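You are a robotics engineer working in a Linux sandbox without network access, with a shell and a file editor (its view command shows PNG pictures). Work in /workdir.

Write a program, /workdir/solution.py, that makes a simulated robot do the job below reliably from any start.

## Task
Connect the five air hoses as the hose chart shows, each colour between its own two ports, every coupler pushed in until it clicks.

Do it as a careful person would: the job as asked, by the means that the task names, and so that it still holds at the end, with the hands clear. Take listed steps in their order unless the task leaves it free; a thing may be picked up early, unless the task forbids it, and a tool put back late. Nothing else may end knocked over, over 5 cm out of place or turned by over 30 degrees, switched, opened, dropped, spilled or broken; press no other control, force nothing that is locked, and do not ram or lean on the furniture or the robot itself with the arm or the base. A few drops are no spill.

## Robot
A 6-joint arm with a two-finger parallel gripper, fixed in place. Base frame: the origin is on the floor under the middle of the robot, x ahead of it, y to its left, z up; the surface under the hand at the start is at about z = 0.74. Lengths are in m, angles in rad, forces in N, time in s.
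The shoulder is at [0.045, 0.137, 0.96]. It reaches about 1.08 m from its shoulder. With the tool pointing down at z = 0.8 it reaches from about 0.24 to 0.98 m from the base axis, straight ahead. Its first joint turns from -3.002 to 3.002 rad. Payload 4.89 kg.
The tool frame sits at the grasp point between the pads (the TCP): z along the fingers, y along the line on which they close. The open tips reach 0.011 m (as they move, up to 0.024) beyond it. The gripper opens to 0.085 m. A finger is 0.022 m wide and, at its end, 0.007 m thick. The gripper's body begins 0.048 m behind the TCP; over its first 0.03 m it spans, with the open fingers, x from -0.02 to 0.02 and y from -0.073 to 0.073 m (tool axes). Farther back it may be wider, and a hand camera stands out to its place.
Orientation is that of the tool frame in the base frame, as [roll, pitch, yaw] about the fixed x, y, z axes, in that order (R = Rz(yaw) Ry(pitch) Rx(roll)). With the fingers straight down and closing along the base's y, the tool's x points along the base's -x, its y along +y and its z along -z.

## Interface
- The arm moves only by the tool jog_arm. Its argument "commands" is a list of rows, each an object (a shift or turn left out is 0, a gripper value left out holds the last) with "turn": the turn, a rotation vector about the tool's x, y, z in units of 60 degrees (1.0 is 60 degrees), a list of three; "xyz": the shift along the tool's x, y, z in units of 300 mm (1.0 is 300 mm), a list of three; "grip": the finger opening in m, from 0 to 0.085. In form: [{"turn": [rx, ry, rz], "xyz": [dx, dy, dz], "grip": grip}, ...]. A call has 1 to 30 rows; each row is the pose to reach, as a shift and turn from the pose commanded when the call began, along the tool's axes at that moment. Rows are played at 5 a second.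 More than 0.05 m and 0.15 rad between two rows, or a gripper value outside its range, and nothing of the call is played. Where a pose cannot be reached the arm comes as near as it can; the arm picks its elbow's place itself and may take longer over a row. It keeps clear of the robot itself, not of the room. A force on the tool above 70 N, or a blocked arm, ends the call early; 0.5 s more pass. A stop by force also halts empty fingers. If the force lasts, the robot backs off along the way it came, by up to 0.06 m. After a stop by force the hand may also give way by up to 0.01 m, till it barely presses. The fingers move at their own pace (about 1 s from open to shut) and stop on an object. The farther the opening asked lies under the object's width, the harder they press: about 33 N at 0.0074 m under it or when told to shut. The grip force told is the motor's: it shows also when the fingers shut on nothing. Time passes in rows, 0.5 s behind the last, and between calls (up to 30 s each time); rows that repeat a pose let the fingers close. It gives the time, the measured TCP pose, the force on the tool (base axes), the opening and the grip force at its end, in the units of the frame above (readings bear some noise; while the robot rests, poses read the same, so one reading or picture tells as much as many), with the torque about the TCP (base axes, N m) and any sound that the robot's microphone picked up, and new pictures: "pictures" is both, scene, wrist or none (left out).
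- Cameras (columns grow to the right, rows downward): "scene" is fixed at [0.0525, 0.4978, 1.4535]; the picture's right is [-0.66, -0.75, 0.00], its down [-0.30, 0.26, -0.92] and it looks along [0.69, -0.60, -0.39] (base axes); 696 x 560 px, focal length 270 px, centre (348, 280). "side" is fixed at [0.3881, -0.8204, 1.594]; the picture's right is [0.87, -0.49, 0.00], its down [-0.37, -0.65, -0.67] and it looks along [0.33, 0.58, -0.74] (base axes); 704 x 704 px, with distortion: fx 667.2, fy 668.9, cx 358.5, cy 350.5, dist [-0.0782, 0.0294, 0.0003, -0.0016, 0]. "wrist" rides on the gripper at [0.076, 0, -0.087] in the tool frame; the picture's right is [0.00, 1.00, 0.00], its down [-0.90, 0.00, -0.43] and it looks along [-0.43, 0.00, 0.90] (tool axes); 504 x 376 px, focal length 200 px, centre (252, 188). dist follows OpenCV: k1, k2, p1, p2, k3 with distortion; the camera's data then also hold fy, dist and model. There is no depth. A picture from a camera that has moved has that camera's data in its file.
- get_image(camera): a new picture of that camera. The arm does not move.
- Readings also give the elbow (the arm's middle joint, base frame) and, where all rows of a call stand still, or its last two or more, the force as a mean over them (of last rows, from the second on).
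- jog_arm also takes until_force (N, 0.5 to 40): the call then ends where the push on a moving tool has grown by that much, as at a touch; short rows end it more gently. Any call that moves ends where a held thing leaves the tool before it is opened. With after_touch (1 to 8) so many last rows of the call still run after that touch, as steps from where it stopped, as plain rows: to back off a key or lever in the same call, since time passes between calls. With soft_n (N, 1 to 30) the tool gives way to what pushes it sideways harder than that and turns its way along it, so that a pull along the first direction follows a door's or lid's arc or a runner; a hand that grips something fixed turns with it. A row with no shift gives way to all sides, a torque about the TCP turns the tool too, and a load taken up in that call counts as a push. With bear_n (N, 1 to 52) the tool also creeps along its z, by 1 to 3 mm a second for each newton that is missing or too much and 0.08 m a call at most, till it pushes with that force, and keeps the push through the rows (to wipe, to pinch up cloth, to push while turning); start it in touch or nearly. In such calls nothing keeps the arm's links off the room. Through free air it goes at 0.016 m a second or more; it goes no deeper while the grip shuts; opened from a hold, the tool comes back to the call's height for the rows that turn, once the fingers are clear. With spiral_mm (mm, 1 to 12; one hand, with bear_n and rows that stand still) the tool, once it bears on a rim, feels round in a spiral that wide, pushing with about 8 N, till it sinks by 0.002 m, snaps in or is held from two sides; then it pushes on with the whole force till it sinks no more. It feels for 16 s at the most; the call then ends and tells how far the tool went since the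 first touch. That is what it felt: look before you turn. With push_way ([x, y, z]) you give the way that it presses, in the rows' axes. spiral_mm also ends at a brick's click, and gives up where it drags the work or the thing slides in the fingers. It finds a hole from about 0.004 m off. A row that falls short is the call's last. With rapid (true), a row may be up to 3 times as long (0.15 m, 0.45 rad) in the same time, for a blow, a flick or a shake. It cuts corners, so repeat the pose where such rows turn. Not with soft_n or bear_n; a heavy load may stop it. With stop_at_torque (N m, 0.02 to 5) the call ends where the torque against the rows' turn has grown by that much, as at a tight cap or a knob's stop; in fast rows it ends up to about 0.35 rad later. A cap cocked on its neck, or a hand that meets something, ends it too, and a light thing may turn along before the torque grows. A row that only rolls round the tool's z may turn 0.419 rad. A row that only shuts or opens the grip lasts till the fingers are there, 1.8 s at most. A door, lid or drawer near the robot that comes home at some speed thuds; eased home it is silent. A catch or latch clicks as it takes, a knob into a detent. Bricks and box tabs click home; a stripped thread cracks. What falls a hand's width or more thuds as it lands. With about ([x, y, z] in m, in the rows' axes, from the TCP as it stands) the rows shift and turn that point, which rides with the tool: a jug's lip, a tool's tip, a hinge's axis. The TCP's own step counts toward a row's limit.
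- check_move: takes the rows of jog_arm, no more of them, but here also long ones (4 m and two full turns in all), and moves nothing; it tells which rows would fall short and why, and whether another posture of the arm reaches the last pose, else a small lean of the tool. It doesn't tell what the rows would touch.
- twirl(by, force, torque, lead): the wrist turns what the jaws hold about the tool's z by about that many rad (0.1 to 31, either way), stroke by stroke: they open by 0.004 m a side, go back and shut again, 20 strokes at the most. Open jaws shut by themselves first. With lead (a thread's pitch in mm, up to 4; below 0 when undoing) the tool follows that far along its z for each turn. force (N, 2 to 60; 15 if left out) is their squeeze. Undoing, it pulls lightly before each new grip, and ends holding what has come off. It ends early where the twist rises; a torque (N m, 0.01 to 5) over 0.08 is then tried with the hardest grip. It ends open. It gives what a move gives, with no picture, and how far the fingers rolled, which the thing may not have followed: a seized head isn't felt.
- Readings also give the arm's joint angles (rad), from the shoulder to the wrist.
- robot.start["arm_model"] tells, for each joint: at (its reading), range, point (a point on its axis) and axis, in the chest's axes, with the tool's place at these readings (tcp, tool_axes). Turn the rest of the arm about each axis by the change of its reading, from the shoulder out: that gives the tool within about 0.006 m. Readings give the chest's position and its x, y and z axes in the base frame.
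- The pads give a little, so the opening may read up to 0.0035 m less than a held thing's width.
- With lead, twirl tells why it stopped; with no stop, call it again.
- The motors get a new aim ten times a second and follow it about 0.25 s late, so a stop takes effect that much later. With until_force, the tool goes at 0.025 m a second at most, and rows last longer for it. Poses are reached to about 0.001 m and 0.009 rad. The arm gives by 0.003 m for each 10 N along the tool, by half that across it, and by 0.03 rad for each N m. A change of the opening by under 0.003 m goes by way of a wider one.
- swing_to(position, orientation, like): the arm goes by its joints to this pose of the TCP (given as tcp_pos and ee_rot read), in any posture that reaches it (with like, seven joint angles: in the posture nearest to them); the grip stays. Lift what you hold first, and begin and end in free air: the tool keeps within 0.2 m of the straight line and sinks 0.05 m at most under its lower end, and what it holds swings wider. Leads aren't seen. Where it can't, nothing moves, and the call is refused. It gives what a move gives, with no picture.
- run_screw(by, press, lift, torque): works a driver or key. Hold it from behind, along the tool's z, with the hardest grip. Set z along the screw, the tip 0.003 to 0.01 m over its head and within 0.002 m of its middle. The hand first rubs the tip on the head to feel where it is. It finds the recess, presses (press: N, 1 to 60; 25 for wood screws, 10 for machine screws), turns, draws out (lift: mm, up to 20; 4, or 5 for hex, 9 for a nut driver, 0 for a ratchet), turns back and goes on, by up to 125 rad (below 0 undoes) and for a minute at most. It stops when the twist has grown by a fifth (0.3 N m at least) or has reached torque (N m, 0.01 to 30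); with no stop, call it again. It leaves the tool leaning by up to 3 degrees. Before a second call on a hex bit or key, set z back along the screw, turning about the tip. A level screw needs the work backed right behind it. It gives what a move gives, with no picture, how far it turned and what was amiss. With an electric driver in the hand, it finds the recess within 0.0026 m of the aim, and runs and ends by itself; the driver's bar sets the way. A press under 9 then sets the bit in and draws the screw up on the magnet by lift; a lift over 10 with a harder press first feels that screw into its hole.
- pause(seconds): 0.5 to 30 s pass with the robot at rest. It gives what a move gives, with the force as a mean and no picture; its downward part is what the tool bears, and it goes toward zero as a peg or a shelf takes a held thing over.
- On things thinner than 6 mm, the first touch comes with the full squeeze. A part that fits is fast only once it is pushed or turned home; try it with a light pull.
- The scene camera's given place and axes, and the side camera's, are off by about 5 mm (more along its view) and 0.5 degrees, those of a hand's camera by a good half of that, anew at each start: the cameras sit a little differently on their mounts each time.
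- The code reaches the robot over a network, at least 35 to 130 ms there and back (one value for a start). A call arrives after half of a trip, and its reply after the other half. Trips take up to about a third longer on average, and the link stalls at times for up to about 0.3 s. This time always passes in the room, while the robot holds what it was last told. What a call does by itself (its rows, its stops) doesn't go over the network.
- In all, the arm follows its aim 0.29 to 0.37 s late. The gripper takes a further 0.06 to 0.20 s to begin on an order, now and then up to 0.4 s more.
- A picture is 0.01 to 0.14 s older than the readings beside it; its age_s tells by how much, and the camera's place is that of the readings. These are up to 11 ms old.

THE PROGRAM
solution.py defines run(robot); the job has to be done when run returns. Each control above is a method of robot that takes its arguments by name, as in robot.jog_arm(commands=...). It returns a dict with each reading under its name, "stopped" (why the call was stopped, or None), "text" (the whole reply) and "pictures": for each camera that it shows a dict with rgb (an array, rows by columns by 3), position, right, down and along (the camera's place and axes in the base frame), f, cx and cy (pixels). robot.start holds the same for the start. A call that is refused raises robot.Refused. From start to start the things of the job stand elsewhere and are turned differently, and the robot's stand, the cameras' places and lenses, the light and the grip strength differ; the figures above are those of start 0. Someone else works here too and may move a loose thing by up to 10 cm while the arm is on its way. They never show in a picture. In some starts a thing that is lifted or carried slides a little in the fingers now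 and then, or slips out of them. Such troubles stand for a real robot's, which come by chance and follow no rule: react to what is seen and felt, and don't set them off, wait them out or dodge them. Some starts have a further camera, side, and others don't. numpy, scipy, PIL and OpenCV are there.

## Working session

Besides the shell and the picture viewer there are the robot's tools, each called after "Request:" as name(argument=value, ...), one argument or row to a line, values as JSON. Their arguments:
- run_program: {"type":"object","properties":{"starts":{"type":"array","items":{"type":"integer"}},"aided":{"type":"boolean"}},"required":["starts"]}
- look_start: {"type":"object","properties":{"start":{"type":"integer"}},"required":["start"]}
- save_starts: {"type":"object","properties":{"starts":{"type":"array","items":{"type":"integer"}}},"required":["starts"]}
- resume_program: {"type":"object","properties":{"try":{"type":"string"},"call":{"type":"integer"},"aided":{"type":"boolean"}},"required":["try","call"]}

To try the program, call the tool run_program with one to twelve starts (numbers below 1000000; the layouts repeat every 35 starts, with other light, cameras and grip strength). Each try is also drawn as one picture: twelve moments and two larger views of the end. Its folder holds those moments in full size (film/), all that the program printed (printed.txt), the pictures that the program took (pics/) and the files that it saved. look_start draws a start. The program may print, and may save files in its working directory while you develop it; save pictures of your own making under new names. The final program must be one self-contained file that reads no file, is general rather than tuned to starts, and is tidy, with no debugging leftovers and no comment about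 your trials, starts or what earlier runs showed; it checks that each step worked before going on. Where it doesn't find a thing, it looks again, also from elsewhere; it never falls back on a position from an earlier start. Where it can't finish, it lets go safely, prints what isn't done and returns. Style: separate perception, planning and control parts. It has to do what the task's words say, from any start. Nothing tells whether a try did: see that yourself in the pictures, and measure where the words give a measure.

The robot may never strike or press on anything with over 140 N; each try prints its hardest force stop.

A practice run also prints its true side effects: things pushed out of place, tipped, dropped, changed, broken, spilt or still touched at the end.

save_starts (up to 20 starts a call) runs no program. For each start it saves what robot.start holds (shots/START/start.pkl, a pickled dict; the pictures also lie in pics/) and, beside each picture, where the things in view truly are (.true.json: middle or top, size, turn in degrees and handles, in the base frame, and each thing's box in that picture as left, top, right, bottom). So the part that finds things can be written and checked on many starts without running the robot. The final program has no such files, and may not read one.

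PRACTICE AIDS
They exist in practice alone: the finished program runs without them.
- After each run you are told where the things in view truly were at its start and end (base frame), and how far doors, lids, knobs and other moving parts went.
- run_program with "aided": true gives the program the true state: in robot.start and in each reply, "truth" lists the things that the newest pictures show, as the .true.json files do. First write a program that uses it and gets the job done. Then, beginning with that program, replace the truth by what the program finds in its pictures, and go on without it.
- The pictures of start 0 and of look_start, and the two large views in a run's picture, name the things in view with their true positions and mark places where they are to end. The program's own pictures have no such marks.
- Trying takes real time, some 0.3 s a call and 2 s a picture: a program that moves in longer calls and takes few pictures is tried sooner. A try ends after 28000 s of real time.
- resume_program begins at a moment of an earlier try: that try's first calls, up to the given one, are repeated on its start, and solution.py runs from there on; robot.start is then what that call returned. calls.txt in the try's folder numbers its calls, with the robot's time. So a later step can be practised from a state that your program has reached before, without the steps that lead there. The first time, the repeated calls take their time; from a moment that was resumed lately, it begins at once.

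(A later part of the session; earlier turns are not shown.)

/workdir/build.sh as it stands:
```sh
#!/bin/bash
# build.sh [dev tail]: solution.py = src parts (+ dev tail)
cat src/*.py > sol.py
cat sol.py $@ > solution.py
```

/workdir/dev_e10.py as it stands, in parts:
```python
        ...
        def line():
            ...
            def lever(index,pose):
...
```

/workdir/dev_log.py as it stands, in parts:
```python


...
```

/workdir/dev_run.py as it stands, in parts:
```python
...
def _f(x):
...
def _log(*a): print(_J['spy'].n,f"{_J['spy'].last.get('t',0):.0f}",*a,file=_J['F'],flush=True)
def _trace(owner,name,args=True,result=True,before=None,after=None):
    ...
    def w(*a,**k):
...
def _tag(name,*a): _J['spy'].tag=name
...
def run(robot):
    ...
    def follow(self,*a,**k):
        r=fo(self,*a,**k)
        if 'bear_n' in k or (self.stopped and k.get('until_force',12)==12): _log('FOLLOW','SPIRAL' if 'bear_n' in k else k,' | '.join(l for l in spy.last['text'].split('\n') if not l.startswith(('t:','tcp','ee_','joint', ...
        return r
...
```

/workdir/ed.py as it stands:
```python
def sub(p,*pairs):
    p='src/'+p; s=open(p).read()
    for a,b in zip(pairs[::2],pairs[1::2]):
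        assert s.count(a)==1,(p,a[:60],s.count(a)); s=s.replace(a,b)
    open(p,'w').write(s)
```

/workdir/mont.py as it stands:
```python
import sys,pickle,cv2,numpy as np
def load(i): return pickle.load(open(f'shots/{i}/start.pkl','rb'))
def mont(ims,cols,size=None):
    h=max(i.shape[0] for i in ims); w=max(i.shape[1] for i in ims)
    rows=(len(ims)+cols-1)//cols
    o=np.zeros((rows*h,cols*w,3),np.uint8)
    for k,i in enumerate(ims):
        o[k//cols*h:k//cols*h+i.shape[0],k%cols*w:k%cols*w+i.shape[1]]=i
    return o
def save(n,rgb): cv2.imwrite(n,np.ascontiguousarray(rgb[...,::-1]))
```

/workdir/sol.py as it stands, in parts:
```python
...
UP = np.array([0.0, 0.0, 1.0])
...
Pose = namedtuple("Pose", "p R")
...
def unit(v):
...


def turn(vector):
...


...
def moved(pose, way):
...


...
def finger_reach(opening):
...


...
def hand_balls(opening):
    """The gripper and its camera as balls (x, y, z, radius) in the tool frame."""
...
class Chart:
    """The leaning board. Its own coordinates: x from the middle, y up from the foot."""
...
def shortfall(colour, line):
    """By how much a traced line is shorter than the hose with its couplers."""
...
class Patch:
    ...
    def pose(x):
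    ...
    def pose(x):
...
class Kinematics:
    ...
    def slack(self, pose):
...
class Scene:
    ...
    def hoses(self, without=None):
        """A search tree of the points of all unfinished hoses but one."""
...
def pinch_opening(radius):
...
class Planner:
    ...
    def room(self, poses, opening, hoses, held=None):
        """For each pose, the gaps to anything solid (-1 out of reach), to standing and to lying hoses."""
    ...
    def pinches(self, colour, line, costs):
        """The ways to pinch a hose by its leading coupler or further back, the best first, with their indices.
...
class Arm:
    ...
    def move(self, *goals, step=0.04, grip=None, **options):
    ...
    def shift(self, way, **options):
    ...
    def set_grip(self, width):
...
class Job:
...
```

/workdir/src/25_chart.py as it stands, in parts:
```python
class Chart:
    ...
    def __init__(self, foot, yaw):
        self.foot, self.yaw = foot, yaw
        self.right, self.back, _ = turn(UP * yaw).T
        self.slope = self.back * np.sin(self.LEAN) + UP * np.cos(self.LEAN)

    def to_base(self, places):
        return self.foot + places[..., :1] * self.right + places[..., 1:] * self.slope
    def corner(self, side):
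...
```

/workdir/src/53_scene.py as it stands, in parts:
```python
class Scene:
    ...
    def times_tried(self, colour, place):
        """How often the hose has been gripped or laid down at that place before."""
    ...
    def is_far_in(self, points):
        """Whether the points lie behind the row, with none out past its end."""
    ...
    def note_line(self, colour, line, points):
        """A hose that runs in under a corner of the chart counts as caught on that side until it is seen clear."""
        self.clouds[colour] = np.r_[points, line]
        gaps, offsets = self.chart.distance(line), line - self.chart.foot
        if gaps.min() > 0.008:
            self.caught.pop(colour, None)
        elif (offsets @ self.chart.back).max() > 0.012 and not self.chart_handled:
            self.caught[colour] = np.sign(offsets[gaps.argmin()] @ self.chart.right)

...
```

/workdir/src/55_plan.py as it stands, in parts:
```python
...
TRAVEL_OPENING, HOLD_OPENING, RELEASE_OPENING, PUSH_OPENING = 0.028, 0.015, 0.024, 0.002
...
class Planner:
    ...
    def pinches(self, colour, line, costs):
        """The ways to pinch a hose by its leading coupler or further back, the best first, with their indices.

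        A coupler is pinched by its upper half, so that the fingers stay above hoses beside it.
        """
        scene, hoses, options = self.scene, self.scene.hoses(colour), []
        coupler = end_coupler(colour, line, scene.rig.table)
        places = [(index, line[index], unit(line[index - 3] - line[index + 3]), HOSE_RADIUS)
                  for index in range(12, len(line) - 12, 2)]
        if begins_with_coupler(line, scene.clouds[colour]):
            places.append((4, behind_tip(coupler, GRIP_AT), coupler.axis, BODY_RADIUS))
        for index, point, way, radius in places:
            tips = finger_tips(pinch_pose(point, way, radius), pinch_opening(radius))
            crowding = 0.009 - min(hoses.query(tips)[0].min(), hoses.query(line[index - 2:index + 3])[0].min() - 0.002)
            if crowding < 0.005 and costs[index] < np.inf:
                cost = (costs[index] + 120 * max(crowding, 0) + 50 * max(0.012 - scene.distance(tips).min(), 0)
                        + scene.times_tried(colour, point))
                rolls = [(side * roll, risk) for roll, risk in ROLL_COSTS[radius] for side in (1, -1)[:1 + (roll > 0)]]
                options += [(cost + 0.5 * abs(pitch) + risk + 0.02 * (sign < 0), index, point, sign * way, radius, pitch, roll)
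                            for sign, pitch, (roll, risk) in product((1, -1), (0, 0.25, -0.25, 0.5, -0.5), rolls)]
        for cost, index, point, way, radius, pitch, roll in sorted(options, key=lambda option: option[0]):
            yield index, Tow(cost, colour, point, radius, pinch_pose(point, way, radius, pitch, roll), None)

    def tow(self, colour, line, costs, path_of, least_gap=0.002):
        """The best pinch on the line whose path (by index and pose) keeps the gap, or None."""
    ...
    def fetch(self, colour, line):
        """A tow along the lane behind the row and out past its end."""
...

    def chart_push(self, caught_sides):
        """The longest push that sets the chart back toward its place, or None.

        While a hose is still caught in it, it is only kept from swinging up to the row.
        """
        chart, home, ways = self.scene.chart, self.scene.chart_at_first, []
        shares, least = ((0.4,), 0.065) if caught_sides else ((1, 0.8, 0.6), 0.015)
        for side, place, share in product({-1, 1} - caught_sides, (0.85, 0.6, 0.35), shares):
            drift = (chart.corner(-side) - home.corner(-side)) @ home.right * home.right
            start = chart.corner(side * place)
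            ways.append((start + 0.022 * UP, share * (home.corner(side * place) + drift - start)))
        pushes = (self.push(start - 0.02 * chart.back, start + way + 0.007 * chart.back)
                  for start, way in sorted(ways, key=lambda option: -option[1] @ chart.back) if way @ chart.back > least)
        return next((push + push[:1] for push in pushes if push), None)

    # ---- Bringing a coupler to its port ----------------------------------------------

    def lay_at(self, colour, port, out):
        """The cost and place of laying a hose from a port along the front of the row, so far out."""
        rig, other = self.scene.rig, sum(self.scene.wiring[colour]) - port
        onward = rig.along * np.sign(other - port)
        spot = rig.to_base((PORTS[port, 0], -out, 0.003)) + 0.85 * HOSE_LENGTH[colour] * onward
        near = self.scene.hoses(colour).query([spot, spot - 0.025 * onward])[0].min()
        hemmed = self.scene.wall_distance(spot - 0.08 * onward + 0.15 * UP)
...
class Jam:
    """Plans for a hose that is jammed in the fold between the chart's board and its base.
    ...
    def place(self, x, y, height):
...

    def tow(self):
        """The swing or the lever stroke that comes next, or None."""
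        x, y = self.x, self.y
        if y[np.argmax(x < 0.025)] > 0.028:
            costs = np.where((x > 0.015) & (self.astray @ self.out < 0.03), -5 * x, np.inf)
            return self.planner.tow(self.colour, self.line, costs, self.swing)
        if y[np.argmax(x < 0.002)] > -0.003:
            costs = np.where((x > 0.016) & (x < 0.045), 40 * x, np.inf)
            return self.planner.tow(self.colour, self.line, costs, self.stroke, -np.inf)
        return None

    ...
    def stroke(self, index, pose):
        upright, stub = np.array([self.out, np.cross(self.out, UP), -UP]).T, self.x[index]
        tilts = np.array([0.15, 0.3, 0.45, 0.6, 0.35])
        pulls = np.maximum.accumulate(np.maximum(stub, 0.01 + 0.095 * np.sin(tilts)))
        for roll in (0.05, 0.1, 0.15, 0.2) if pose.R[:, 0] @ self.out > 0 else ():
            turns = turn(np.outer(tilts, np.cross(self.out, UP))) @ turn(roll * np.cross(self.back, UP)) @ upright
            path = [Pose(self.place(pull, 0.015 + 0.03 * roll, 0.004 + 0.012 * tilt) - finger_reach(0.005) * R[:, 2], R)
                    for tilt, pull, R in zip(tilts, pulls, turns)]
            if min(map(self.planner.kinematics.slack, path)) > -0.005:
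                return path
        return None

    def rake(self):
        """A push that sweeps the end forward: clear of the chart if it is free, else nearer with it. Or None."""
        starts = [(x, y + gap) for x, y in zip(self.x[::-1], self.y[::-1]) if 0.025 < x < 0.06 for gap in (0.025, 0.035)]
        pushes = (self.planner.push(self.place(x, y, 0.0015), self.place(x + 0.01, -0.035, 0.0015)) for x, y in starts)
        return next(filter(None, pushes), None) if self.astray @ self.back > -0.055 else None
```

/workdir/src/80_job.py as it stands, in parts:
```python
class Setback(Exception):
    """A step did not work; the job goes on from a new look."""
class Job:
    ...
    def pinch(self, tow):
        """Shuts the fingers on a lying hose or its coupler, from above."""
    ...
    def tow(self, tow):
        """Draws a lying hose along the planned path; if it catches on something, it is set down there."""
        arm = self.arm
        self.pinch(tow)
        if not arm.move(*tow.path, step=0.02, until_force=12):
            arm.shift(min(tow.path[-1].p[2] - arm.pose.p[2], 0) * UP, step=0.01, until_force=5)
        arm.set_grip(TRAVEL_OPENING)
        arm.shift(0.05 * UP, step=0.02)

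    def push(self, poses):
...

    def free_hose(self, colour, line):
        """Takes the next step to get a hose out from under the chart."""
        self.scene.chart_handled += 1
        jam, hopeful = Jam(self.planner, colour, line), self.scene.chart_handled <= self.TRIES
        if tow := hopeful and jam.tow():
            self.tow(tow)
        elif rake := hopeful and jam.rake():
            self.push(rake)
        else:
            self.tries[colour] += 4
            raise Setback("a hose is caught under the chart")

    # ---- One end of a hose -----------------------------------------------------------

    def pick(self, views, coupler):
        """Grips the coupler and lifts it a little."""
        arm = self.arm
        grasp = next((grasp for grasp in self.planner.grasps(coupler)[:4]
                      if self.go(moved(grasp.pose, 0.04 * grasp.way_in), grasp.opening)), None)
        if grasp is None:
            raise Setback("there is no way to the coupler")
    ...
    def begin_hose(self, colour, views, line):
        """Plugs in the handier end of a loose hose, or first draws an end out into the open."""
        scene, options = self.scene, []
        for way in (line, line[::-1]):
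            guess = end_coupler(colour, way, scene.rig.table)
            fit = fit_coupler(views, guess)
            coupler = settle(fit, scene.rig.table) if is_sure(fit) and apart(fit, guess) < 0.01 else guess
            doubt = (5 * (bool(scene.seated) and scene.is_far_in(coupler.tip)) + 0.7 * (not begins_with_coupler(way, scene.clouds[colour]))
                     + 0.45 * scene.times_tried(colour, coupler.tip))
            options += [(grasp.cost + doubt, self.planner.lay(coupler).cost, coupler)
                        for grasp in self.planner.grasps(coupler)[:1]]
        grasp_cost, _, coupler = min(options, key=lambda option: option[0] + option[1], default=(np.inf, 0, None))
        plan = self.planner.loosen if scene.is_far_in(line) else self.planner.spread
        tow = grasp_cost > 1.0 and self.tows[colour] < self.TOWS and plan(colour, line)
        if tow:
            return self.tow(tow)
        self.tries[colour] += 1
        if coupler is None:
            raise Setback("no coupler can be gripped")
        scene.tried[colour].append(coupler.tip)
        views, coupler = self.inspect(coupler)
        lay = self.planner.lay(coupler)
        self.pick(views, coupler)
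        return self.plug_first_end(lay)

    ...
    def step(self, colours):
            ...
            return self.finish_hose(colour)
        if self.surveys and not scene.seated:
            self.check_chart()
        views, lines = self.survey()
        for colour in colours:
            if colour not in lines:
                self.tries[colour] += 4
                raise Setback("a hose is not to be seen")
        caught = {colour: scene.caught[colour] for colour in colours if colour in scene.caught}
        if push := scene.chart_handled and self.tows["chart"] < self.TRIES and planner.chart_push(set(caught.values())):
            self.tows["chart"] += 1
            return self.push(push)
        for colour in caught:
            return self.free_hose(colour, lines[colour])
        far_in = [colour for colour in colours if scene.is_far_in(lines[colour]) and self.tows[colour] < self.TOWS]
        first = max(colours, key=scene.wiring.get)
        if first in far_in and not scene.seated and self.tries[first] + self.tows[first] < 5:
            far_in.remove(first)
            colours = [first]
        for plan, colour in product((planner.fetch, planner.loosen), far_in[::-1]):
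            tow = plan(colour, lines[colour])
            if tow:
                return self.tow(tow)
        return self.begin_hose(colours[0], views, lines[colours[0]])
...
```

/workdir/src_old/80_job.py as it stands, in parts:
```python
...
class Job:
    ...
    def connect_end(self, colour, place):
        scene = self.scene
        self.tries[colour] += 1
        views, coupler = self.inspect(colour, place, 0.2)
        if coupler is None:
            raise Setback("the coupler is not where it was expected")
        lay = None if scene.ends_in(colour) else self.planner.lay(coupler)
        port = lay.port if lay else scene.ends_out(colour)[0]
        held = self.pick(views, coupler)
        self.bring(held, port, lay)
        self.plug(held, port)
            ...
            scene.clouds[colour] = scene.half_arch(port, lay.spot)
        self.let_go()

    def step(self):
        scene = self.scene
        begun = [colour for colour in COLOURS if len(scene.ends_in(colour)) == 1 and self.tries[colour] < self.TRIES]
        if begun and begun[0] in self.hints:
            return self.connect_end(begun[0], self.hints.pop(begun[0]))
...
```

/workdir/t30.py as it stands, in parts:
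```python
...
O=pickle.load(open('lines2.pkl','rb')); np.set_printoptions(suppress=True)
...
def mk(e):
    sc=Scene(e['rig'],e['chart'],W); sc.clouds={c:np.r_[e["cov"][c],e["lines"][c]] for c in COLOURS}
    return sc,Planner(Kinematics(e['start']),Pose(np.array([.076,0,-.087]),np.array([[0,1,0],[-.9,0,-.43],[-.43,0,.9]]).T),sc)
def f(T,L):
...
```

```bash
cd /workdir && cat dl.py | head -40; cat src/28_trace.py; grep -E "lines" runs/028_start185/log.txt | cut -c1-300 | head -3
```

```text
from sol import *
import pickle,time,os,sys
from mont import mont,save
def load(path):
    D=pickle.load(open(path+'/log.pkl','rb')); m=Mount(); V=[]
    for e in D['log']:
        if 'wrist' not in e['pictures']: continue
        p=e['pictures']['wrist']; p['rgb']=cv2.imdecode(p['png'],1)
        v=View(p,Pose(np.array(e['tcp_pos']),Rotation.from_euler('xyz',e['ee_rot']).as_matrix()),e['opening'],m); v.tag=e['tag']; v.truth=e.get('truth'); v.e=e; V.append(v)
    m.white=table_colour(V[0])
    if os.path.exists(path+'/cal.pkl'): o,y,m.shift,m.twist=pickle.load(open(path+'/cal.pkl','rb')); rig=Rig(o,y)
    else:
        rig=calibrate(V[2:7],find_rig(V[0]),m); pickle.dump((rig.origin,rig.yaw,m.shift,m.twist),open(path+'/cal.pkl','wb'))
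    return D,V,rig,m
SURVEY=[f'runs/006_start{s}' for s in (4,10,12,14,24,27,29,30,32,34)]
def truth(V):
    T={}
    for v in V:
        for t in v.truth or []: T[t['name'],tuple(t['centre'])]=t
    return list(T.values())
def paint(v):
    o=np.full(v.rgb.shape,255.)
    for k,c in dict(black=(0,0,0),navy=(120,0,160),blue=(0,120,255),red=(255,0,0),green=(0,200,0),yellow=(255,200,0)).items():
        a=v.maps[k][...,None]; o=o*(1-a)+a*np.array(c)
    return o.astype(np.uint8)
def true_couplers(T,col):
    H=[t for t in T if t['name']==col+' hose']; out=[]
    for t in T:
        if t['name']==col+' coupler' and H:
            c=np.array(t['centre']); e=min(H[0]['corners'],key=lambda e:np.linalg.norm(c-e)); a=unit(c-e)
            out.append(Coupler(col,c+a*0.0195,a,1))
    return out
import glob
def rundir(r): return sorted(glob.glob(f'runs/*{r}'))[-1] if '_' in r else sorted(glob.glob(f'runs/*_start{r}'))[-1]
def true_chart(T):
    for t in T or []:
        if 'chart' in t['name']: return t
# How much of the red, green and blue light each hose takes away.
INKS = unit(np.array([(0.9, 0.58, 0.2), (0.35, 0.9, 0.9), (0.2, 0.38, 0.95), (0.9, 0.5, 0.8), (1.0, 1.0, 1.0)]))
HUES = unit(INKS[:-1] - INKS[:-1].mean(axis=1, keepdims=True))
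CELL, LINE_STEP = 0.002, 0.005


def table_ink(views, grid):
    """By the median of the views: the share of the light that things on the table take away; inf if hidden."""
    inks = []
    for view in views:
        image, pixels = view.rgb.astype(np.float32) + 2, view.project(grid)
        bare = cv2.morphologyEx(cv2.blur(image, (3, 3)), cv2.MORPH_CLOSE, np.ones((17, 17), np.uint8))
        inks.append(np.where(sample(view.plain, pixels)[..., None] > 0.9, sample(1 - image / bare, pixels), np.inf))
    inks = np.sort(inks, axis=0)
    count = np.isfinite(inks).sum(axis=0, keepdims=True)
    middles = [np.take_along_axis(inks, index, axis=0)[0] for index in ((count - 1) // 2, count // 2)]
    return np.where(count[0] > 1, np.mean(middles, axis=0), np.inf)


def lying_hoses(views, rig):
    """For each colour, the points of the table that its hose covers.

    Pieces are joined across hidden stretches as far as it takes to make up the hose's length.
    """
    (u_low, u_high), (v_low, v_high), _ = TABLE_TOP
    u, v = np.meshgrid(np.arange(u_low + 0.015, u_high - 0.015, CELL), np.arange(v_low + 0.015, v_high - 0.1, CELL))
    grid = rig.to_base(np.stack([u, v, np.full_like(u, HOSE_RADIUS)], axis=-1))
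    ink, around = table_ink(views, grid), np.ones((3, 3), bool)
    gap = np.minimum(rig.distance(grid), box_distance(rig.to_rig(grid), [ROW]))
    not_bare = ndimage.binary_dilation(ink.max(axis=-1) > 0.15, around) & (gap > 0.003)
    ink[np.isinf(ink)] = 0
    kind, black = (ink @ HUES.T).argmax(axis=-1), (ink @ INKS.T).argmax(axis=-1) == COLOURS.index("black")
    kind[black] = COLOURS.index("black")
    kind[(ink.max(axis=-1) < np.where(black, 0.38, 0.24)) | (gap < np.where(black, 0.01, 0.006))] = -1
    covered = {}
    for i, colour in enumerate(COLOURS):
        core = (kind == i) & ~ndimage.binary_dilation((kind >= 0) & (kind != i), iterations=2)
        pieces = ndimage.label(ndimage.binary_dilation(core, around, 5, kind == i), around)[0]
        area = np.bincount(pieces[core], minlength=pieces.max() + 1) * CELL ** 2
        choices = []
        for least, reach, through in ((1e-4, 25, not_bare), (1e-4, 90, not_bare), (2e-5, 60, not_bare), (1e-4, 60, None)):
            hose = (pieces > 0) & (area[pieces] > least)
            groups = ndimage.label(ndimage.binary_dilation(hose, around, reach, through), around)[0]
            choices.append(grid[hose & (groups == np.bincount(groups[hose], minlength=1).argmax())])
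        covered[colour] = min(choices, key=lambda points: max(abs(shortfall(colour, centre_line(points))), 0.025))
    return covered


def centre_line(points):
    """The line from end to end through a hose's points, or None if they are too few."""
    if len(points) < 100:
        return None
    tree = cKDTree(points)
    nodes = np.array([points[near].mean(axis=0) for near in tree.query_ball_point(points[::3], 0.008)])
    gaps = np.linalg.norm(nodes[:, None] - nodes, axis=-1) + 1e-6
    links, end = gaps * np.sqrt(1 + gaps / 0.01), 0
    for _ in range(2):
        far, before = csgraph.dijkstra(links, indices=end, return_predecessors=True)
        end = far.argmax()
    path = [end]
    while before[path[-1]] >= 0:
        path.append(before[path[-1]])
    run = np.r_[0, np.cumsum(np.linalg.norm(np.diff(nodes[path], axis=0), axis=1))]
    line = np.array([np.interp(np.arange(0, run[-1], LINE_STEP), run, column) for column in nodes[path].T]).T
    return line if len(line) > 16 else None


def shortfall(colour, line):
    """By how much a traced line is shorter than the hose with its couplers."""
    return 1.0 if line is None else HOSE_LENGTH[colour] + 0.082 - LINE_STEP * len(line)


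def begins_with_coupler(line, points):
    girth = cKDTree(points).query_ball_point(line, 0.012, return_length=True)
    return girth[4] > 1.15 * np.median(girth)


def end_coupler(colour, line, table):
    """About where the coupler lies at which the line begins."""
    axis = unit(line[1] - line[7])
    tip = line[1] + axis * (0.009 if colour == "yellow" else 0.013)
    return Coupler(colour, np.r_[tip[:2], table + BODY_RADIUS], axis, 1.0)


39 54 lines 6 ('blu', 330, [153, -147], [459, -59]) ('red', 460, [90, 111], [497, 273]) ('yel', 635, [685, 112], [80, 214]) ('gre', 395, [343, -45], [724, -47]) ('bla', 440, [206, 98], [631, 75])
64 99 lines 6 ('blu', 330, [153, -149], [457, -56]) ('red', 450, [81, 129], [499, 176]) ('yel', 630, [685, 111], [82, 205]) ('gre', 395, [343, -44], [723, -46]) ('bla', 435, [207, 98], [628, 75])
89 140 lines 6 ('blu', 330, [153, -148], [459, -57]) ('red', 445, [485, 111], [83, 132]) ('yel', 630, [672, 112], [84, 197]) ('gre', 400, [342, -44], [726, -46]) ('bla', 440, [630, 77], [205, 87])
```

```bash
cd /workdir && python mo.py 028_start185:39,64,89 028_start145:202,227,343
```

```text
(no output)
```

View /workdir/v/a.png

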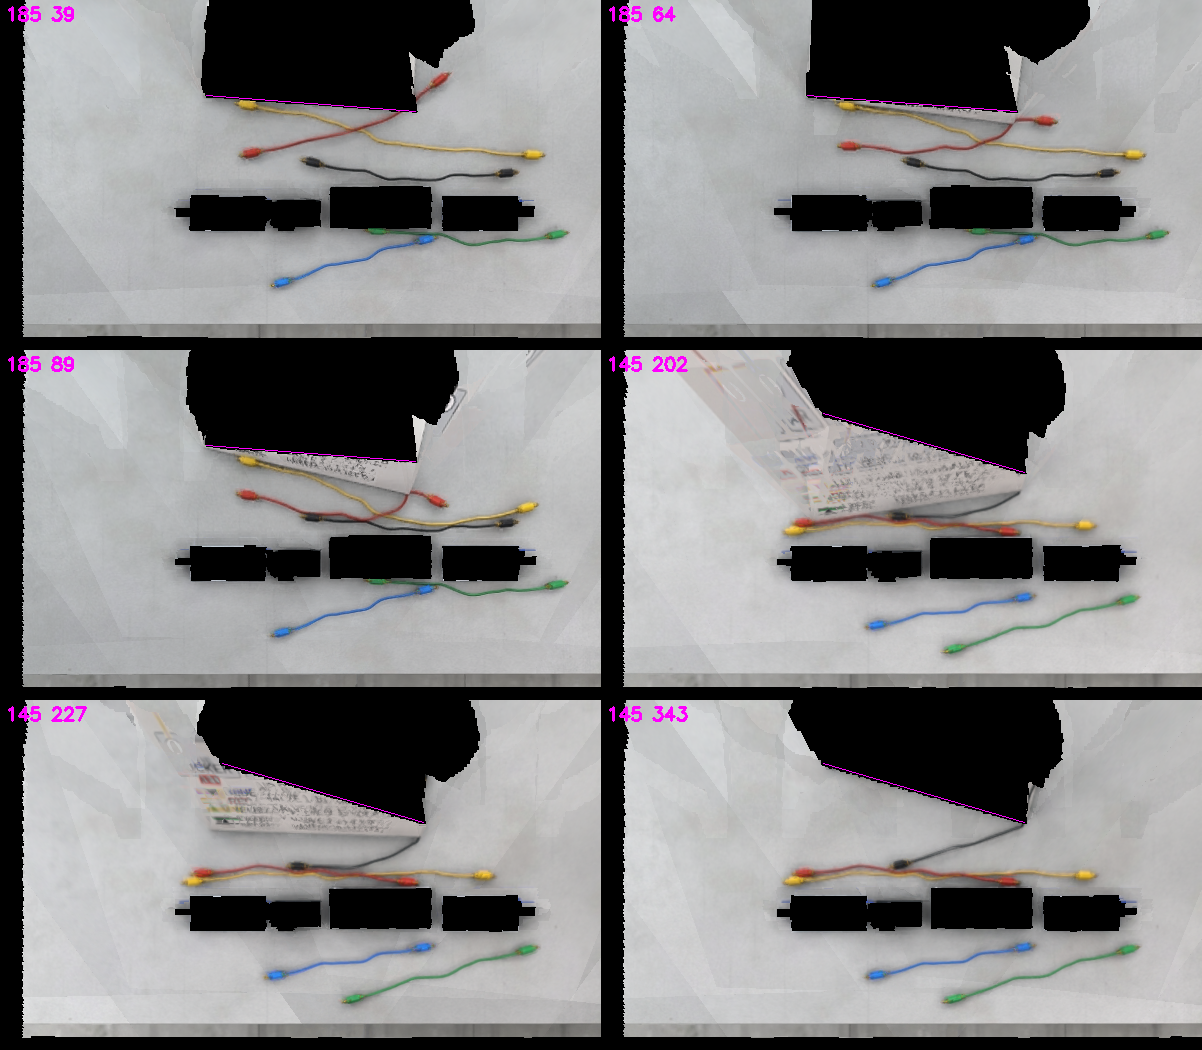

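```bash
cd /workdir
cp -r src src_028
python - <<'E'
from ed import sub
sub('55_plan.py','''                  for index in range(12, len(line) - 12, 2)]''','''                  for index in range(10, len(line) - 12, 2)]''',
'''                        + scene.times_tried(colour, point))
                rolls''','''                        + scene.times_tried(colour, point) + (index == 10))
                rolls''',
'''        if y[np.argmax(x < 0.025)] > 0.028:''','''        if y[np.argmax(x < 0.025)] > 0.038:''',
'''            costs = np.where((x > 0.016) & (x < 0.045), 40 * x, np.inf)''','''            costs = np.where((x > 0.013) & (x < 0.045), 40 * x, np.inf)''',
'''        upright, stub = np.array([self.out, np.cross(self.out, UP), -UP]).T, self.x[index]
        tilts = np.array([0.15, 0.3, 0.45, 0.6, 0.35])
        pulls = np.maximum.accumulate(np.maximum(stub, 0.01 + 0.095 * np.sin(tilts)))
        for roll in (0.05, 0.1, 0.15, 0.2) if pose.R[:, 0] @ self.out > 0 else ():
            turns = turn(np.outer(tilts, np.cross(self.out, UP))) @ turn(roll * np.cross(self.back, UP)) @ upright
            path = [Pose(self.place(pull, 0.015 + 0.03 * roll, 0.004 + 0.012 * tilt) - finger_reach(0.005) * R[:, 2], R)
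                    for tilt, pull, R in zip(tilts, pulls, turns)]
            if min(map(self.planner.kinematics.slack, path)) > -0.005:
                return path
        return None
''','''        x = max(self.x[index], 0.022)
        for last in (-0.25, -0.15, -0.05, 0.05) if pose.R[:, 0] @ self.out > 0 else ():
            path = [self.backing(x, *angles) for angles in ((0, 0.35), (0.4, 0.35), (0.75, 0.25), (0.75, 0.1), (0.75, last))]
            if min(map(self.planner.kinematics.slack, path)) > -0.003:
                return path + [self.backing(x, 0.3, 0.2, (path[-1].p + finger_reach(0.005) * path[-1].R[:, 2] - self.corner) @ self.back)]
        return None

    def backing(self, x, tilt, roll, y=0.003):
        """The hand tilted inward and rolled forward, its tips no farther back than y or than the board allows."""
        upright = np.array([self.out, np.cross(self.out, UP), -UP]).T
        R = turn(tilt * np.cross(self.out, UP)) @ turn(roll * np.cross(self.back, UP)) @ upright
        balls = hand_balls(0.005)
        tip = self.place(x, y, 0.003 + 0.011 * (abs(tilt) + abs(roll)))
        offsets = tip + (balls[:, :3] - [0, 0, finger_reach(0.005)]) @ R.T - self.corner
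        depths = offsets @ (self.back - np.tan(Chart.LEAN) * UP) + balls[:, 3] / np.cos(Chart.LEAN)
        depth = depths[offsets @ self.out < balls[:, 3]].max(initial=0)
        return Pose(tip - depth * self.back - finger_reach(0.005) * R[:, 2], R)
''')
sub('53_scene.py','''        if gaps.min() > 0.008:''','''        if gaps.min() > 0.008 and shortfall(colour, line) < 0.035:''')
E
./build.sh
cat > t34.py <<'E'
from t30 import *
for k in (5,10,15):
    e=O[k]; rig=e['rig']; sc,P=mk(e); col='red' if k==10 else 'black'; L=e['lines'][col]; ch=sc.chart; sc.note_line(col,L,e['cov'][col])
    side=sc.caught[col]; out=ch.right*side; c=ch.foot+.21*out; A=np.array([out,ch.back,UP])
    F=lambda p:(A@(p-c)*1e3).round().astype(int).tolist()
    D=lambda T:T and (float(round(T.cost,2)),T.radius,F(T.point),(A@T.pose.R[:,2]).round(2),[(F(q.p+finger_reach(.005)*q.R[:,2]-d),round(P.kinematics.slack(q)*1e3)) for q in T.path])
    for sl,dd in ((.28,1),(0.5,1),(-.3,1)):
        d=(0.003*out-0.03*ch.back)*(k==10)*dd; sc.chart=Chart(ch.foot+d,ch.yaw)
        L3=max(L,L[::-1],key=lambda w:w[0]@out).copy(); xy=(L3-c)@A.T; f=np.argmax(xy[:,1]<0); L3[:f]=L3[f]+np.arange(f,0,-1)[:,None]*.005*unit(out+sl*ch.back)
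        sc.clouds[col]=L3+d; J=Jam(P,col,L3+d); print(k,'lever',sl,D(J.tow()))
E
python t34.py
```

```text
5 lever 0.28 (1.5, 0.0025, [30, 18, 0], array([-0.02,  0.08, -1.  ]), [([30, 3, 5], 87), ([30, 3, 9], 87), ([30, 3, 12], 52), ([30, -13, 10], 39), ([30, -41, 11], 1), ([30, -41, 6], 99)])
5 lever 0.5 None
5 lever -0.3 None
10 lever 0.28 (3.18, 0.0025, [46, -18, 0], array([ 0.22,  0.14, -0.97]), [([43, 3, 5], 55), ([43, 3, 9], 73), ([43, 3, 12], 54), ([43, -13, 10], 39), ([43, -41, 11], 7), ([43, -41, 6], 81)])
10 lever 0.5 None
10 lever -0.3 None
15 lever 0.28 None
15 lever 0.5 None
15 lever -0.3 None
```

```bash
cd /workdir && cat > t35.py <<'E'
from t30 import *
for k,sl in ((15,.28),(15,.5),(5,.5),(10,.5)):
    e=O[k]; rig=e['rig']; sc,P=mk(e); col='red' if k==10 else 'black'; L=e['lines'][col]; ch=sc.chart; sc.note_line(col,L,e['cov'][col])
    side=sc.caught[col]; out=ch.right*side; c=ch.foot+.21*out; A=np.array([out,ch.back,UP])
    F=lambda p:(A@(p-c)*1e3).round().astype(int).tolist()
    d=(0.003*out-0.03*ch.back)*(k==10); sc.chart=Chart(ch.foot+d,ch.yaw)
    L3=max(L,L[::-1],key=lambda w:w[0]@out).copy(); xy=(L3-c)@A.T; f=np.argmax(xy[:,1]<0); L3[:f]=L3[f]+np.arange(f,0,-1)[:,None]*.005*unit(out+sl*ch.back)
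    sc.clouds[col]=L3+d; J=Jam(P,col,L3+d); x=J.x
    costs = np.where((x > 0.013) & (x < 0.045), 40 * x, np.inf); hoses=sc.hoses(col); n=0
    print(k,sl,'y25',J.y[np.argmax(x<.025)].round(3),[round(P.kinematics.slack(J.backing(.022,*a))*1e3) for a in ((0, 0.35), (0.4, 0.35), (0.75, 0.25), (0.75, 0.1), (0.75, -.05),(0.55,.25),(0.55,0),(0.55,-.15))])
    for i,t in P.pinches(col,J.line,costs):
        g=np.min(P.room([t.pose, moved(t.pose, 0.05 * UP)], pinch_opening(t.radius), hoses)[:2])
        if t.pose.R[:,0]@out>0 and g>-1: n+=1; n<5 and print('  ',i,F(t.point-d),(A@t.pose.R[:,2]).round(2),round(g,4))
E
python t35.py
```

```text
15 0.28 y25 0.012 [131, 81, 4, -23, -47, 35, -10, -33]
   20 [23, 12, 0] [ 0.  0. -1.] -0.0067
   22 [13, 9, 0] [ 0.  0. -1.] -0.0164
   20 [23, 12, 0] [ 0.24  0.07 -0.97] -0.0177
   20 [23, 12, 0] [-0.24 -0.07 -0.97] -0.0024
15 0.5 y25 0.024 [131, 81, 4, -23, -47, 35, -10, -33]
   18 [28, 26, 0] [ 0.  0. -1.] -0.0117
   20 [19, 21, 0] [ 0.  0. -1.] -0.0206
   18 [28, 26, 0] [ 0.22  0.11 -0.97] -0.0223
   18 [28, 26, 0] [-0.22 -0.11 -0.97] -0.0007
5 0.5 y25 0.031 [88, 87, 52, 38, 17, 62, 24, -1]
   24 [16, 27, 0] [ 0.22  0.11 -0.97] -0.0266
   22 [24, 31, 0] [ 0.43  0.21 -0.88] -0.0277
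   24 [16, 27, 0] [ 0.43  0.21 -0.88] -0.0264
   20 [33, 36, 0] [ 0.43  0.21 -0.88] -0.0291
10 0.5 y25 0.013 [61, 77, 56, 42, 24, 58, 23, 1]
   12 [31, 17, 0] [ 0.43  0.21 -0.88] -0.0165
   14 [22, 13, 0] [ 0.43  0.21 -0.88] -0.0162
   12 [31, 17, 0] [ 0.18  0.18 -0.97] -0.0095
   14 [22, 13, 0] [ 0.18  0.18 -0.97] -0.0109
```

```bash
cd /workdir && cp src_028/55_plan.py src_028/53_scene.py src/ && python - <<'E'
from ed import sub
import re
sub('53_scene.py','''        if gaps.min() > 0.008:
            self.caught.pop(colour, None)
        elif (offsets @ self.chart.back).max() > 0.012 and not self.chart_handled:''','''        if gaps.min() > (0.008 if shortfall(colour, line) < 0.035 else 0.02):
            self.caught.pop(colour, None)
        elif gaps.min() < 0.008 and (offsets @ self.chart.back).max() > 0.012 and not self.chart_handled:''')
s=open('src/55_plan.py').read()
a=s.index('    def chart_push('); b=s.index('    # ---- Bringing a coupler')
s=s[:a]+'''    def chart_push(self):
        """The push that does most to set the chart back: on its face, or after that on its side. Or None."""
        chart, home, pushes = self.scene.chart, self.scene.chart_at_first, []
        for side, place, share in product((-1, 1), (0.85, 0.6, 0.35), (1, 0.8, 0.6)):
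            drift = (chart.corner(-side) - home.corner(-side)) @ home.right * home.right
            start = chart.corner(side * place)
            way = share * (home.corner(side * place) + drift - start)
            if way @ chart.back > 0.015:
                start = start + 0.022 * UP
                pushes.append((way @ chart.back, start - 0.02 * chart.back, start + way + 0.007 * chart.back))
        drift = (chart.middle - home.middle) @ chart.right
        if abs(drift) > 0.022:
            out, edge = np.sign(drift) * chart.right, chart.corner(np.sign(drift)) + 0.025 * chart.back + 0.012 * UP
            pushes.append((0, edge + 0.035 * out, edge + (0.009 - abs(drift)) * out))
        pushes = (self.push(start, end) for _, start, end in sorted(pushes, key=lambda push: -push[0]))
        return next((push + push[:1] for push in pushes if push), None)

'''+s[b:]
a=s.index('    def tow(self):\n        """The swing'); b=s.index('    def rake(')
s=s[:a]+'''    def lever(self):
        costs = np.where((self.x > 0.013) & (self.x < 0.05) & (self.y < 0.04), 40 * self.x, np.inf)
        return self.planner.tow(self.colour, self.line, costs, self._stroke, -np.inf)

    def _stroke(self, _, pose):
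        """Tilts the hand against the board's edge as the tips draw away; then sweeps the hose forward."""
        upright = np.array([self.out, np.cross(self.out, UP), -UP]).T
        stub = (pose.p + finger_reach(0.005) * pose.R[:, 2] - self.corner) @ self.out
        tilts = np.array([0.15, 0.3, 0.45, 0.6, 0.3, 0.1])
        pulls = np.maximum.accumulate(np.maximum(stub, 0.01 + 0.095 * np.sin(tilts)))
        for roll in (0.05, 0.1, 0.15, 0.2) if pose.R[:, 0] @ self.out > 0 else ():
            turns = turn(np.outer(tilts, np.cross(self.out, UP))) @ turn(roll * np.cross(self.back, UP)) @ upright
            tips = [self.place(pull, 0.015 + 0.03 * roll, 0.004 + 0.012 * tilt) for tilt, pull in zip(tilts, pulls)]
            tips[-1] = self.place(pulls[-1] - 0.015, -0.03, 0.005)
            path = [Pose(tip - finger_reach(0.005) * R[:, 2], R) for tip, R in zip(tips, turns)]
            if min(map(self.planner.kinematics.slack, path)) > -0.005:
                return path
        return None

    def swing(self):
        """For an end that points backward: a tow that swings it forward about the fold. Or None."""
        steep = self.y[np.argmax(self.x < 0.025)] > 0.022
        costs = np.where((self.x > 0.015) & steep, -5 * self.x, np.inf)
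        return self.planner.tow(self.colour, self.line, costs, self._arc)

    def _arc(self, index, pose):
        spoke = self.line[index] - self.fold
        angle = (np.arctan2(spoke @ self.back, spoke @ self.out) + 0.3) * np.cross(self.back, self.out)
        return [Pose(self.fold + R @ (pose.p - self.fold) + 0.005 * UP, R @ pose.R)
                for R in turn(np.outer([0, 0.5, 1], angle))]

'''+s[b:]
open('src/55_plan.py','w').write(s)
sub('55_plan.py','''for index in range(12, len(line) - 12, 2)]''','''for index in range(10, len(line) - 12, 2)]''',
'''                        + scene.times_tried(colour, point))
                rolls''','''                        + scene.times_tried(colour, point) + (index == 10))
                rolls''',
'''        """A push that sweeps the end forward: clear of the chart if it is free, else nearer with it. Or None."""''','''        """For an end that cannot be pinched: a push that sweeps it forward, and the chart with it. Or None."""''')
sub('25_chart.py','''        self.slope = self.back * np.sin(self.LEAN) + UP * np.cos(self.LEAN)
''','''        self.slope = self.back * np.sin(self.LEAN) + UP * np.cos(self.LEAN)
        self.middle = foot + 0.097 * self.back
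''')
s=open('src/80_job.py').read()
a=s.index('    def free_hose('); b=s.index('    # ---- One end of a hose')
s=s[:a]+'''    def lever(self, tow):
        """Levers a hose along the chart's fold; the last two poses are reached even if the stroke is cut short."""
        self.pinch(tow)
        self.arm.move(*tow.path[:-2], step=0.02, until_force=18)
        self.arm.move(*tow.path[-2:], step=0.02)
        self.let_go()

    def free_hose(self, colour, line):
        """Takes the next step to get a hose out from under the chart."""
        self.scene.chart_handled += 1
        jam = Jam(self.planner, colour, line)
        for plan, action in ((jam.lever, self.lever), (jam.swing, self.tow), (jam.rake, self.push)):
            if move := self.scene.chart_handled <= self.TRIES and plan():
                return action(move)
        if not self.set_chart_back():
            self.tries[colour] += 6
            raise Setback("a hose is caught under the chart")

    def set_chart_back(self):
        """Gives the chart a push toward its place if the robot has moved it; False if there is nothing to do."""
        push = self.scene.chart_handled and self.tows["chart"] < self.TRIES and self.planner.chart_push()
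        if push:
            self.tows["chart"] += 1
            self.push(push)
        return bool(push)

'''+s[b:]
open('src/80_job.py','w').write(s)
sub('80_job.py','''        arm.set_grip(TRAVEL_OPENING)
        arm.shift(0.05 * UP, step=0.02)
''','''        self.let_go()

    def let_go(self):
        self.arm.set_grip(TRAVEL_OPENING)
        self.arm.shift(0.05 * UP, step=0.02)
''','''        caught = {colour: scene.caught[colour] for colour in colours if colour in scene.caught}
        if push := scene.chart_handled and self.tows["chart"] < self.TRIES and planner.chart_push(set(caught.values())):
            self.tows["chart"] += 1
            return self.push(push)
        for colour in caught:
            return self.free_hose(colour, lines[colour])
        far_in = [colour for colour in colours if scene.is_far_in(lines[colour]) and self.tows[colour] < self.TOWS]
''','''        caught = [colour for colour in colours if colour in scene.caught]
        if not caught and self.set_chart_back():
            return None
        far_in = [colour for colour in colours
                  if scene.is_far_in(lines[colour]) and self.tows[colour] < self.TOWS and colour not in caught]
''','''                return self.tow(tow)
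        return self.begin_hose''','''                return self.tow(tow)
        for colour in caught:
            return self.free_hose(colour, lines[colour])
        return self.begin_hose''')
E
./build.sh
cat > t34.py <<'E'
from t30 import *
for k in (5,10,15):
    e=O[k]; rig=e['rig']; sc,P=mk(e); col='red' if k==10 else 'black'; L=e['lines'][col]; ch=sc.chart; sc.note_line(col,L,e['cov'][col])
    print(k,[ (c,f(P.fetch(c,e['lines'][c]),e['lines'][c])) for c in ('yellow','red') if c!=col])
    for c in ('yellow','red'):
        if c!=col: sc.clouds[c]=np.zeros((0,3))
    side=sc.caught[col]; out=ch.right*side; c=ch.foot+.21*out; A=np.array([out,ch.back,UP])
    F=lambda p:(A@(p-c)*1e3).round().astype(int).tolist()
    D=lambda T:T and (float(round(T.cost,2)),T.radius,F(T.point),(A@T.pose.R[:,2]).round(2),F(T.path[-1].p))
    S=lambda p:p and ([F(q.p+finger_reach(.002)*q.R[:,2]) for q in p[1:3]],(A@p[0].R[:,2]).round(2),(A@p[0].R[:,0]).round(2))
    J=Jam(P,col,L); print(k,D(J.lever()),D(J.swing()),S(J.rake()))
    for sl in (.5,.28,0,-.3):
        d=(0.003*out-0.03*ch.back)*(k==10); sc.chart=Chart(ch.foot+d,ch.yaw)
        L3=max(L,L[::-1],key=lambda w:w[0]@out).copy(); xy=(L3-c)@A.T; n=np.argmax(xy[:,1]<0); L3[:n]=L3[n]+np.arange(n,0,-1)[:,None]*.005*unit(out+sl*ch.back)
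        sc.clouds[col]=L3+d; J=Jam(P,col,L3+d); print(k,'lever',sl,D(J.lever()))
    for dx in (0.05,-0.04):
        sc.chart=Chart(ch.foot+dx*out,ch.yaw); sc.clouds[col]=np.zeros((0,3)); print('  edge',dx,S(P.chart_push()))
E
python t34.py
```

```text
5 [('yellow', 's25'), ('red', 's25')]
5 None (0.45, 0.0075, [91, 91, 5], array([ 0.29,  0.41, -0.87]), [110, -54, 35]) ([[27, 83, 6], [37, -35, 6]], array([-0.11,  0.47, -0.88]), array([-0.95,  0.22,  0.23]))
5 lever 0.5 None
5 lever 0.28 (1.5, 0.0025, [30, 18, 0], array([-0.02,  0.08, -1.  ]), [46, -31, 27])
5 lever 0 (0.93, 0.0025, [22, -2, 0], array([ 0.,  0., -1.]), [46, -31, 27])
5 lever -0.3 (0.8, 0.0025, [20, -21, 0], array([ 0.,  0., -1.]), [46, -31, 27])Traceback (most recent call last):
  File "/workdir/t34.py", line 17, in <module>
    sc.chart=Chart(ch.foot+dx*out,ch.yaw); sc.clouds[col]=np.zeros((0,3)); print('  edge',dx,S(P.chart_push()))
                                                                                               ~~~~~~~~~~~~^^
  File "/workdir/sol.py", line 1249, in chart_push
    drift = (chart.middle - home.middle) @ chart.right
                            ^^^^^^^^^^^
AttributeError: 'Chart' object has no attribute 'middle'
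```

```bash
cd /workdir && sed -i "s/sc=Scene(e\['rig'\],e\['chart'\],W)/sc=Scene(e['rig'],Chart(e['chart'].foot,e['chart'].yaw),W)/" t30.py && python t34.py
```

```text
5 [('yellow', 's25'), ('red', 's25')]
5 None (0.45, 0.0075, [91, 91, 5], array([ 0.29,  0.41, -0.87]), [110, -54, 35]) ([[27, 83, 6], [37, -35, 6]], array([-0.11,  0.47, -0.88]), array([-0.95,  0.22,  0.23]))
5 lever 0.5 None
5 lever 0.28 (1.5, 0.0025, [30, 18, 0], array([-0.02,  0.08, -1.  ]), [46, -31, 27])
5 lever 0 (0.93, 0.0025, [22, -2, 0], array([ 0.,  0., -1.]), [46, -31, 27])
5 lever -0.3 (0.8, 0.0025, [20, -21, 0], array([ 0.,  0., -1.]), [46, -31, 27])
  edge 0.05 ([[85, 25, 18], [9, 25, 18]], array([ 0.07,  0.47, -0.88]), array([ 0.26, -0.86, -0.44]))
  edge -0.04 ([[-495, 25, 20], [-429, 25, 20]], array([-0.28,  0.58, -0.76]), array([ 0.14, -0.76, -0.63]))
10 [('yellow', 's75')]
10 None None ([[25, 68, 6], [35, -35, 6]], array([-0.05,  0.64, -0.76]), array([0.99, 0.16, 0.07]))
10 lever 0.5 None
10 lever 0.28 (3.18, 0.0025, [46, -18, 0], array([ 0.22,  0.14, -0.97]), [49, -64, 27])
10 lever 0 (1.32, 0.0025, [18, -33, 0], array([ 0.  ,  0.08, -1.  ]), [49, -64, 27])
10 lever -0.3 (1.17, 0.0025, [17, -40, 0], array([ 0.02,  0.08, -1.  ]), [49, -64, 27])
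  edge 0.05 ([[85, 25, 18], [9, 25, 18]], array([ 0.14,  0.46, -0.88]), array([ 0.09, -0.89, -0.45]))
  edge -0.04 ([[-495, 25, 18], [-429, 25, 18]], array([-0.14,  0.46, -0.88]), array([ 0.02, -0.88, -0.47]))
15 [('yellow', 's25'), ('red', 's15')]
15 (1.32, 0.0025, [30, 37, 1], array([-0.23, -0.08, -0.97]), [46, -32, 27]) (-0.43, 0.0075, [87, 61, 6], array([ 0.,  0., -1.]), [98, -40, 34]) ([[25, 61, 4], [35, -35, 4]], array([-0.2 ,  0.43, -0.88]), array([-0.91, -0.42,  0.  ]))
15 lever 0.5 (1.44, 0.0025, [28, 26, 0], array([-0.43, -0.21, -0.88]), [46, -32, 27])
15 lever 0.28 (1.29, 0.0025, [32, 14, 0], array([ 0.,  0., -1.]), [46, -32, 27])
15 lever 0 (0.99, 0.0025, [25, -3, 0], array([ 0.,  0., -1.]), [46, -32, 27])
15 lever -0.3 (0.9, 0.0025, [22, -19, 0], array([ 0.,  0., -1.]), [46, -32, 27])
  edge 0.05 ([[85, 25, 18], [9, 25, 18]], array([-0.18,  0.44, -0.88]), array([ 0.21, -0.85, -0.48]))
  edge -0.04 None
```

```bash
cd /workdir && python - <<'E'
from ed import sub
sub('55_plan.py','''if pose.R[:, 0] @ self.out > 0 else ():''','''if pose.R[:, 0] @ self.out > 0 and stub < 0.045 else ():''')
E
cat > dev_e12.py <<'E'
def patch():
    global _MAXT; _MAXT=2600
    _trace(Job,'push',False,False,before=lambda n,*a:(_tag(n),_log('PUSH',_f(a[0]))),after=_side)
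    _trace(Job,'lever',False,False,before=lambda n,*a:(_tag(n),_log('TOW LEVER',_f(a[0]))),after=_side)
    fh=Job.free_hose
    def free_hose(self,colour,line):
        J=Jam(self.planner,colour,line); n=np.argmax(J.x<-0.05)
        _log('X line',colour,(np.c_[J.x,J.y][:n][::-3][::-1][-8:]*1e3).round().astype(int).tolist(),'end',round(J.x[0]*1e3),'corner',((J.corner-self.scene.chart_at_first.corner(self.scene.caught[colour]))@np.array([J.out,J.back]).T*1e3).round())
        return fh(self,colour,line)
    Job.free_hose=free_hose
E
sed -i "s/k.get('until_force',12)==12/k.get('until_force',12) in (12,18)/" dev_run.py
./build.sh dev_log.py dev_e12.py dev_run.py; python -c "import solution"; cat ev.py
```

```text
# ev.py RUNDIR... : compact event list
import sys,re
for d in sys.argv[1:]:
    out=[]; sp=0
    for l in open(d+'/log.txt'):
        w=l.split()
        if len(w)<3: continue
        if w[2]=='PLUG': out.append(f"{w[3][:3]}{w[4]}@{w[0]}"); sp=0
        elif w[2]=='TOW': out.append(f"tow{w[3][3:6]}{w[5][-2]}@{w[0]}")
        elif w[2]=='SETBACK': out.append(f"[{w[0]} {' '.join(w[3:])[-30:]}]")
        elif w[2]=='grip_in_port': out.append(f"GRIP{w[4]}{w[-1][0]}@{w[0]}")
        elif w[2]=='FOLLOW':
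            if 'SPIRAL' in l:
                if sp or 'snap' not in l: out.append('sp'+'+-'['snap' not in l])
                sp+=1
            else: out.append('STOP@'+w[0])
        elif w[2]=='is_held_down' and 'False' in l: out.append('LOOSE')
        elif w[2]=='real': out.append(f't={w[1]} real={float(w[3]):.0f}')
        elif 'Error' in l: out.append(l.strip()[:100])
    print(d.split('start')[1],' '.join(out))
```

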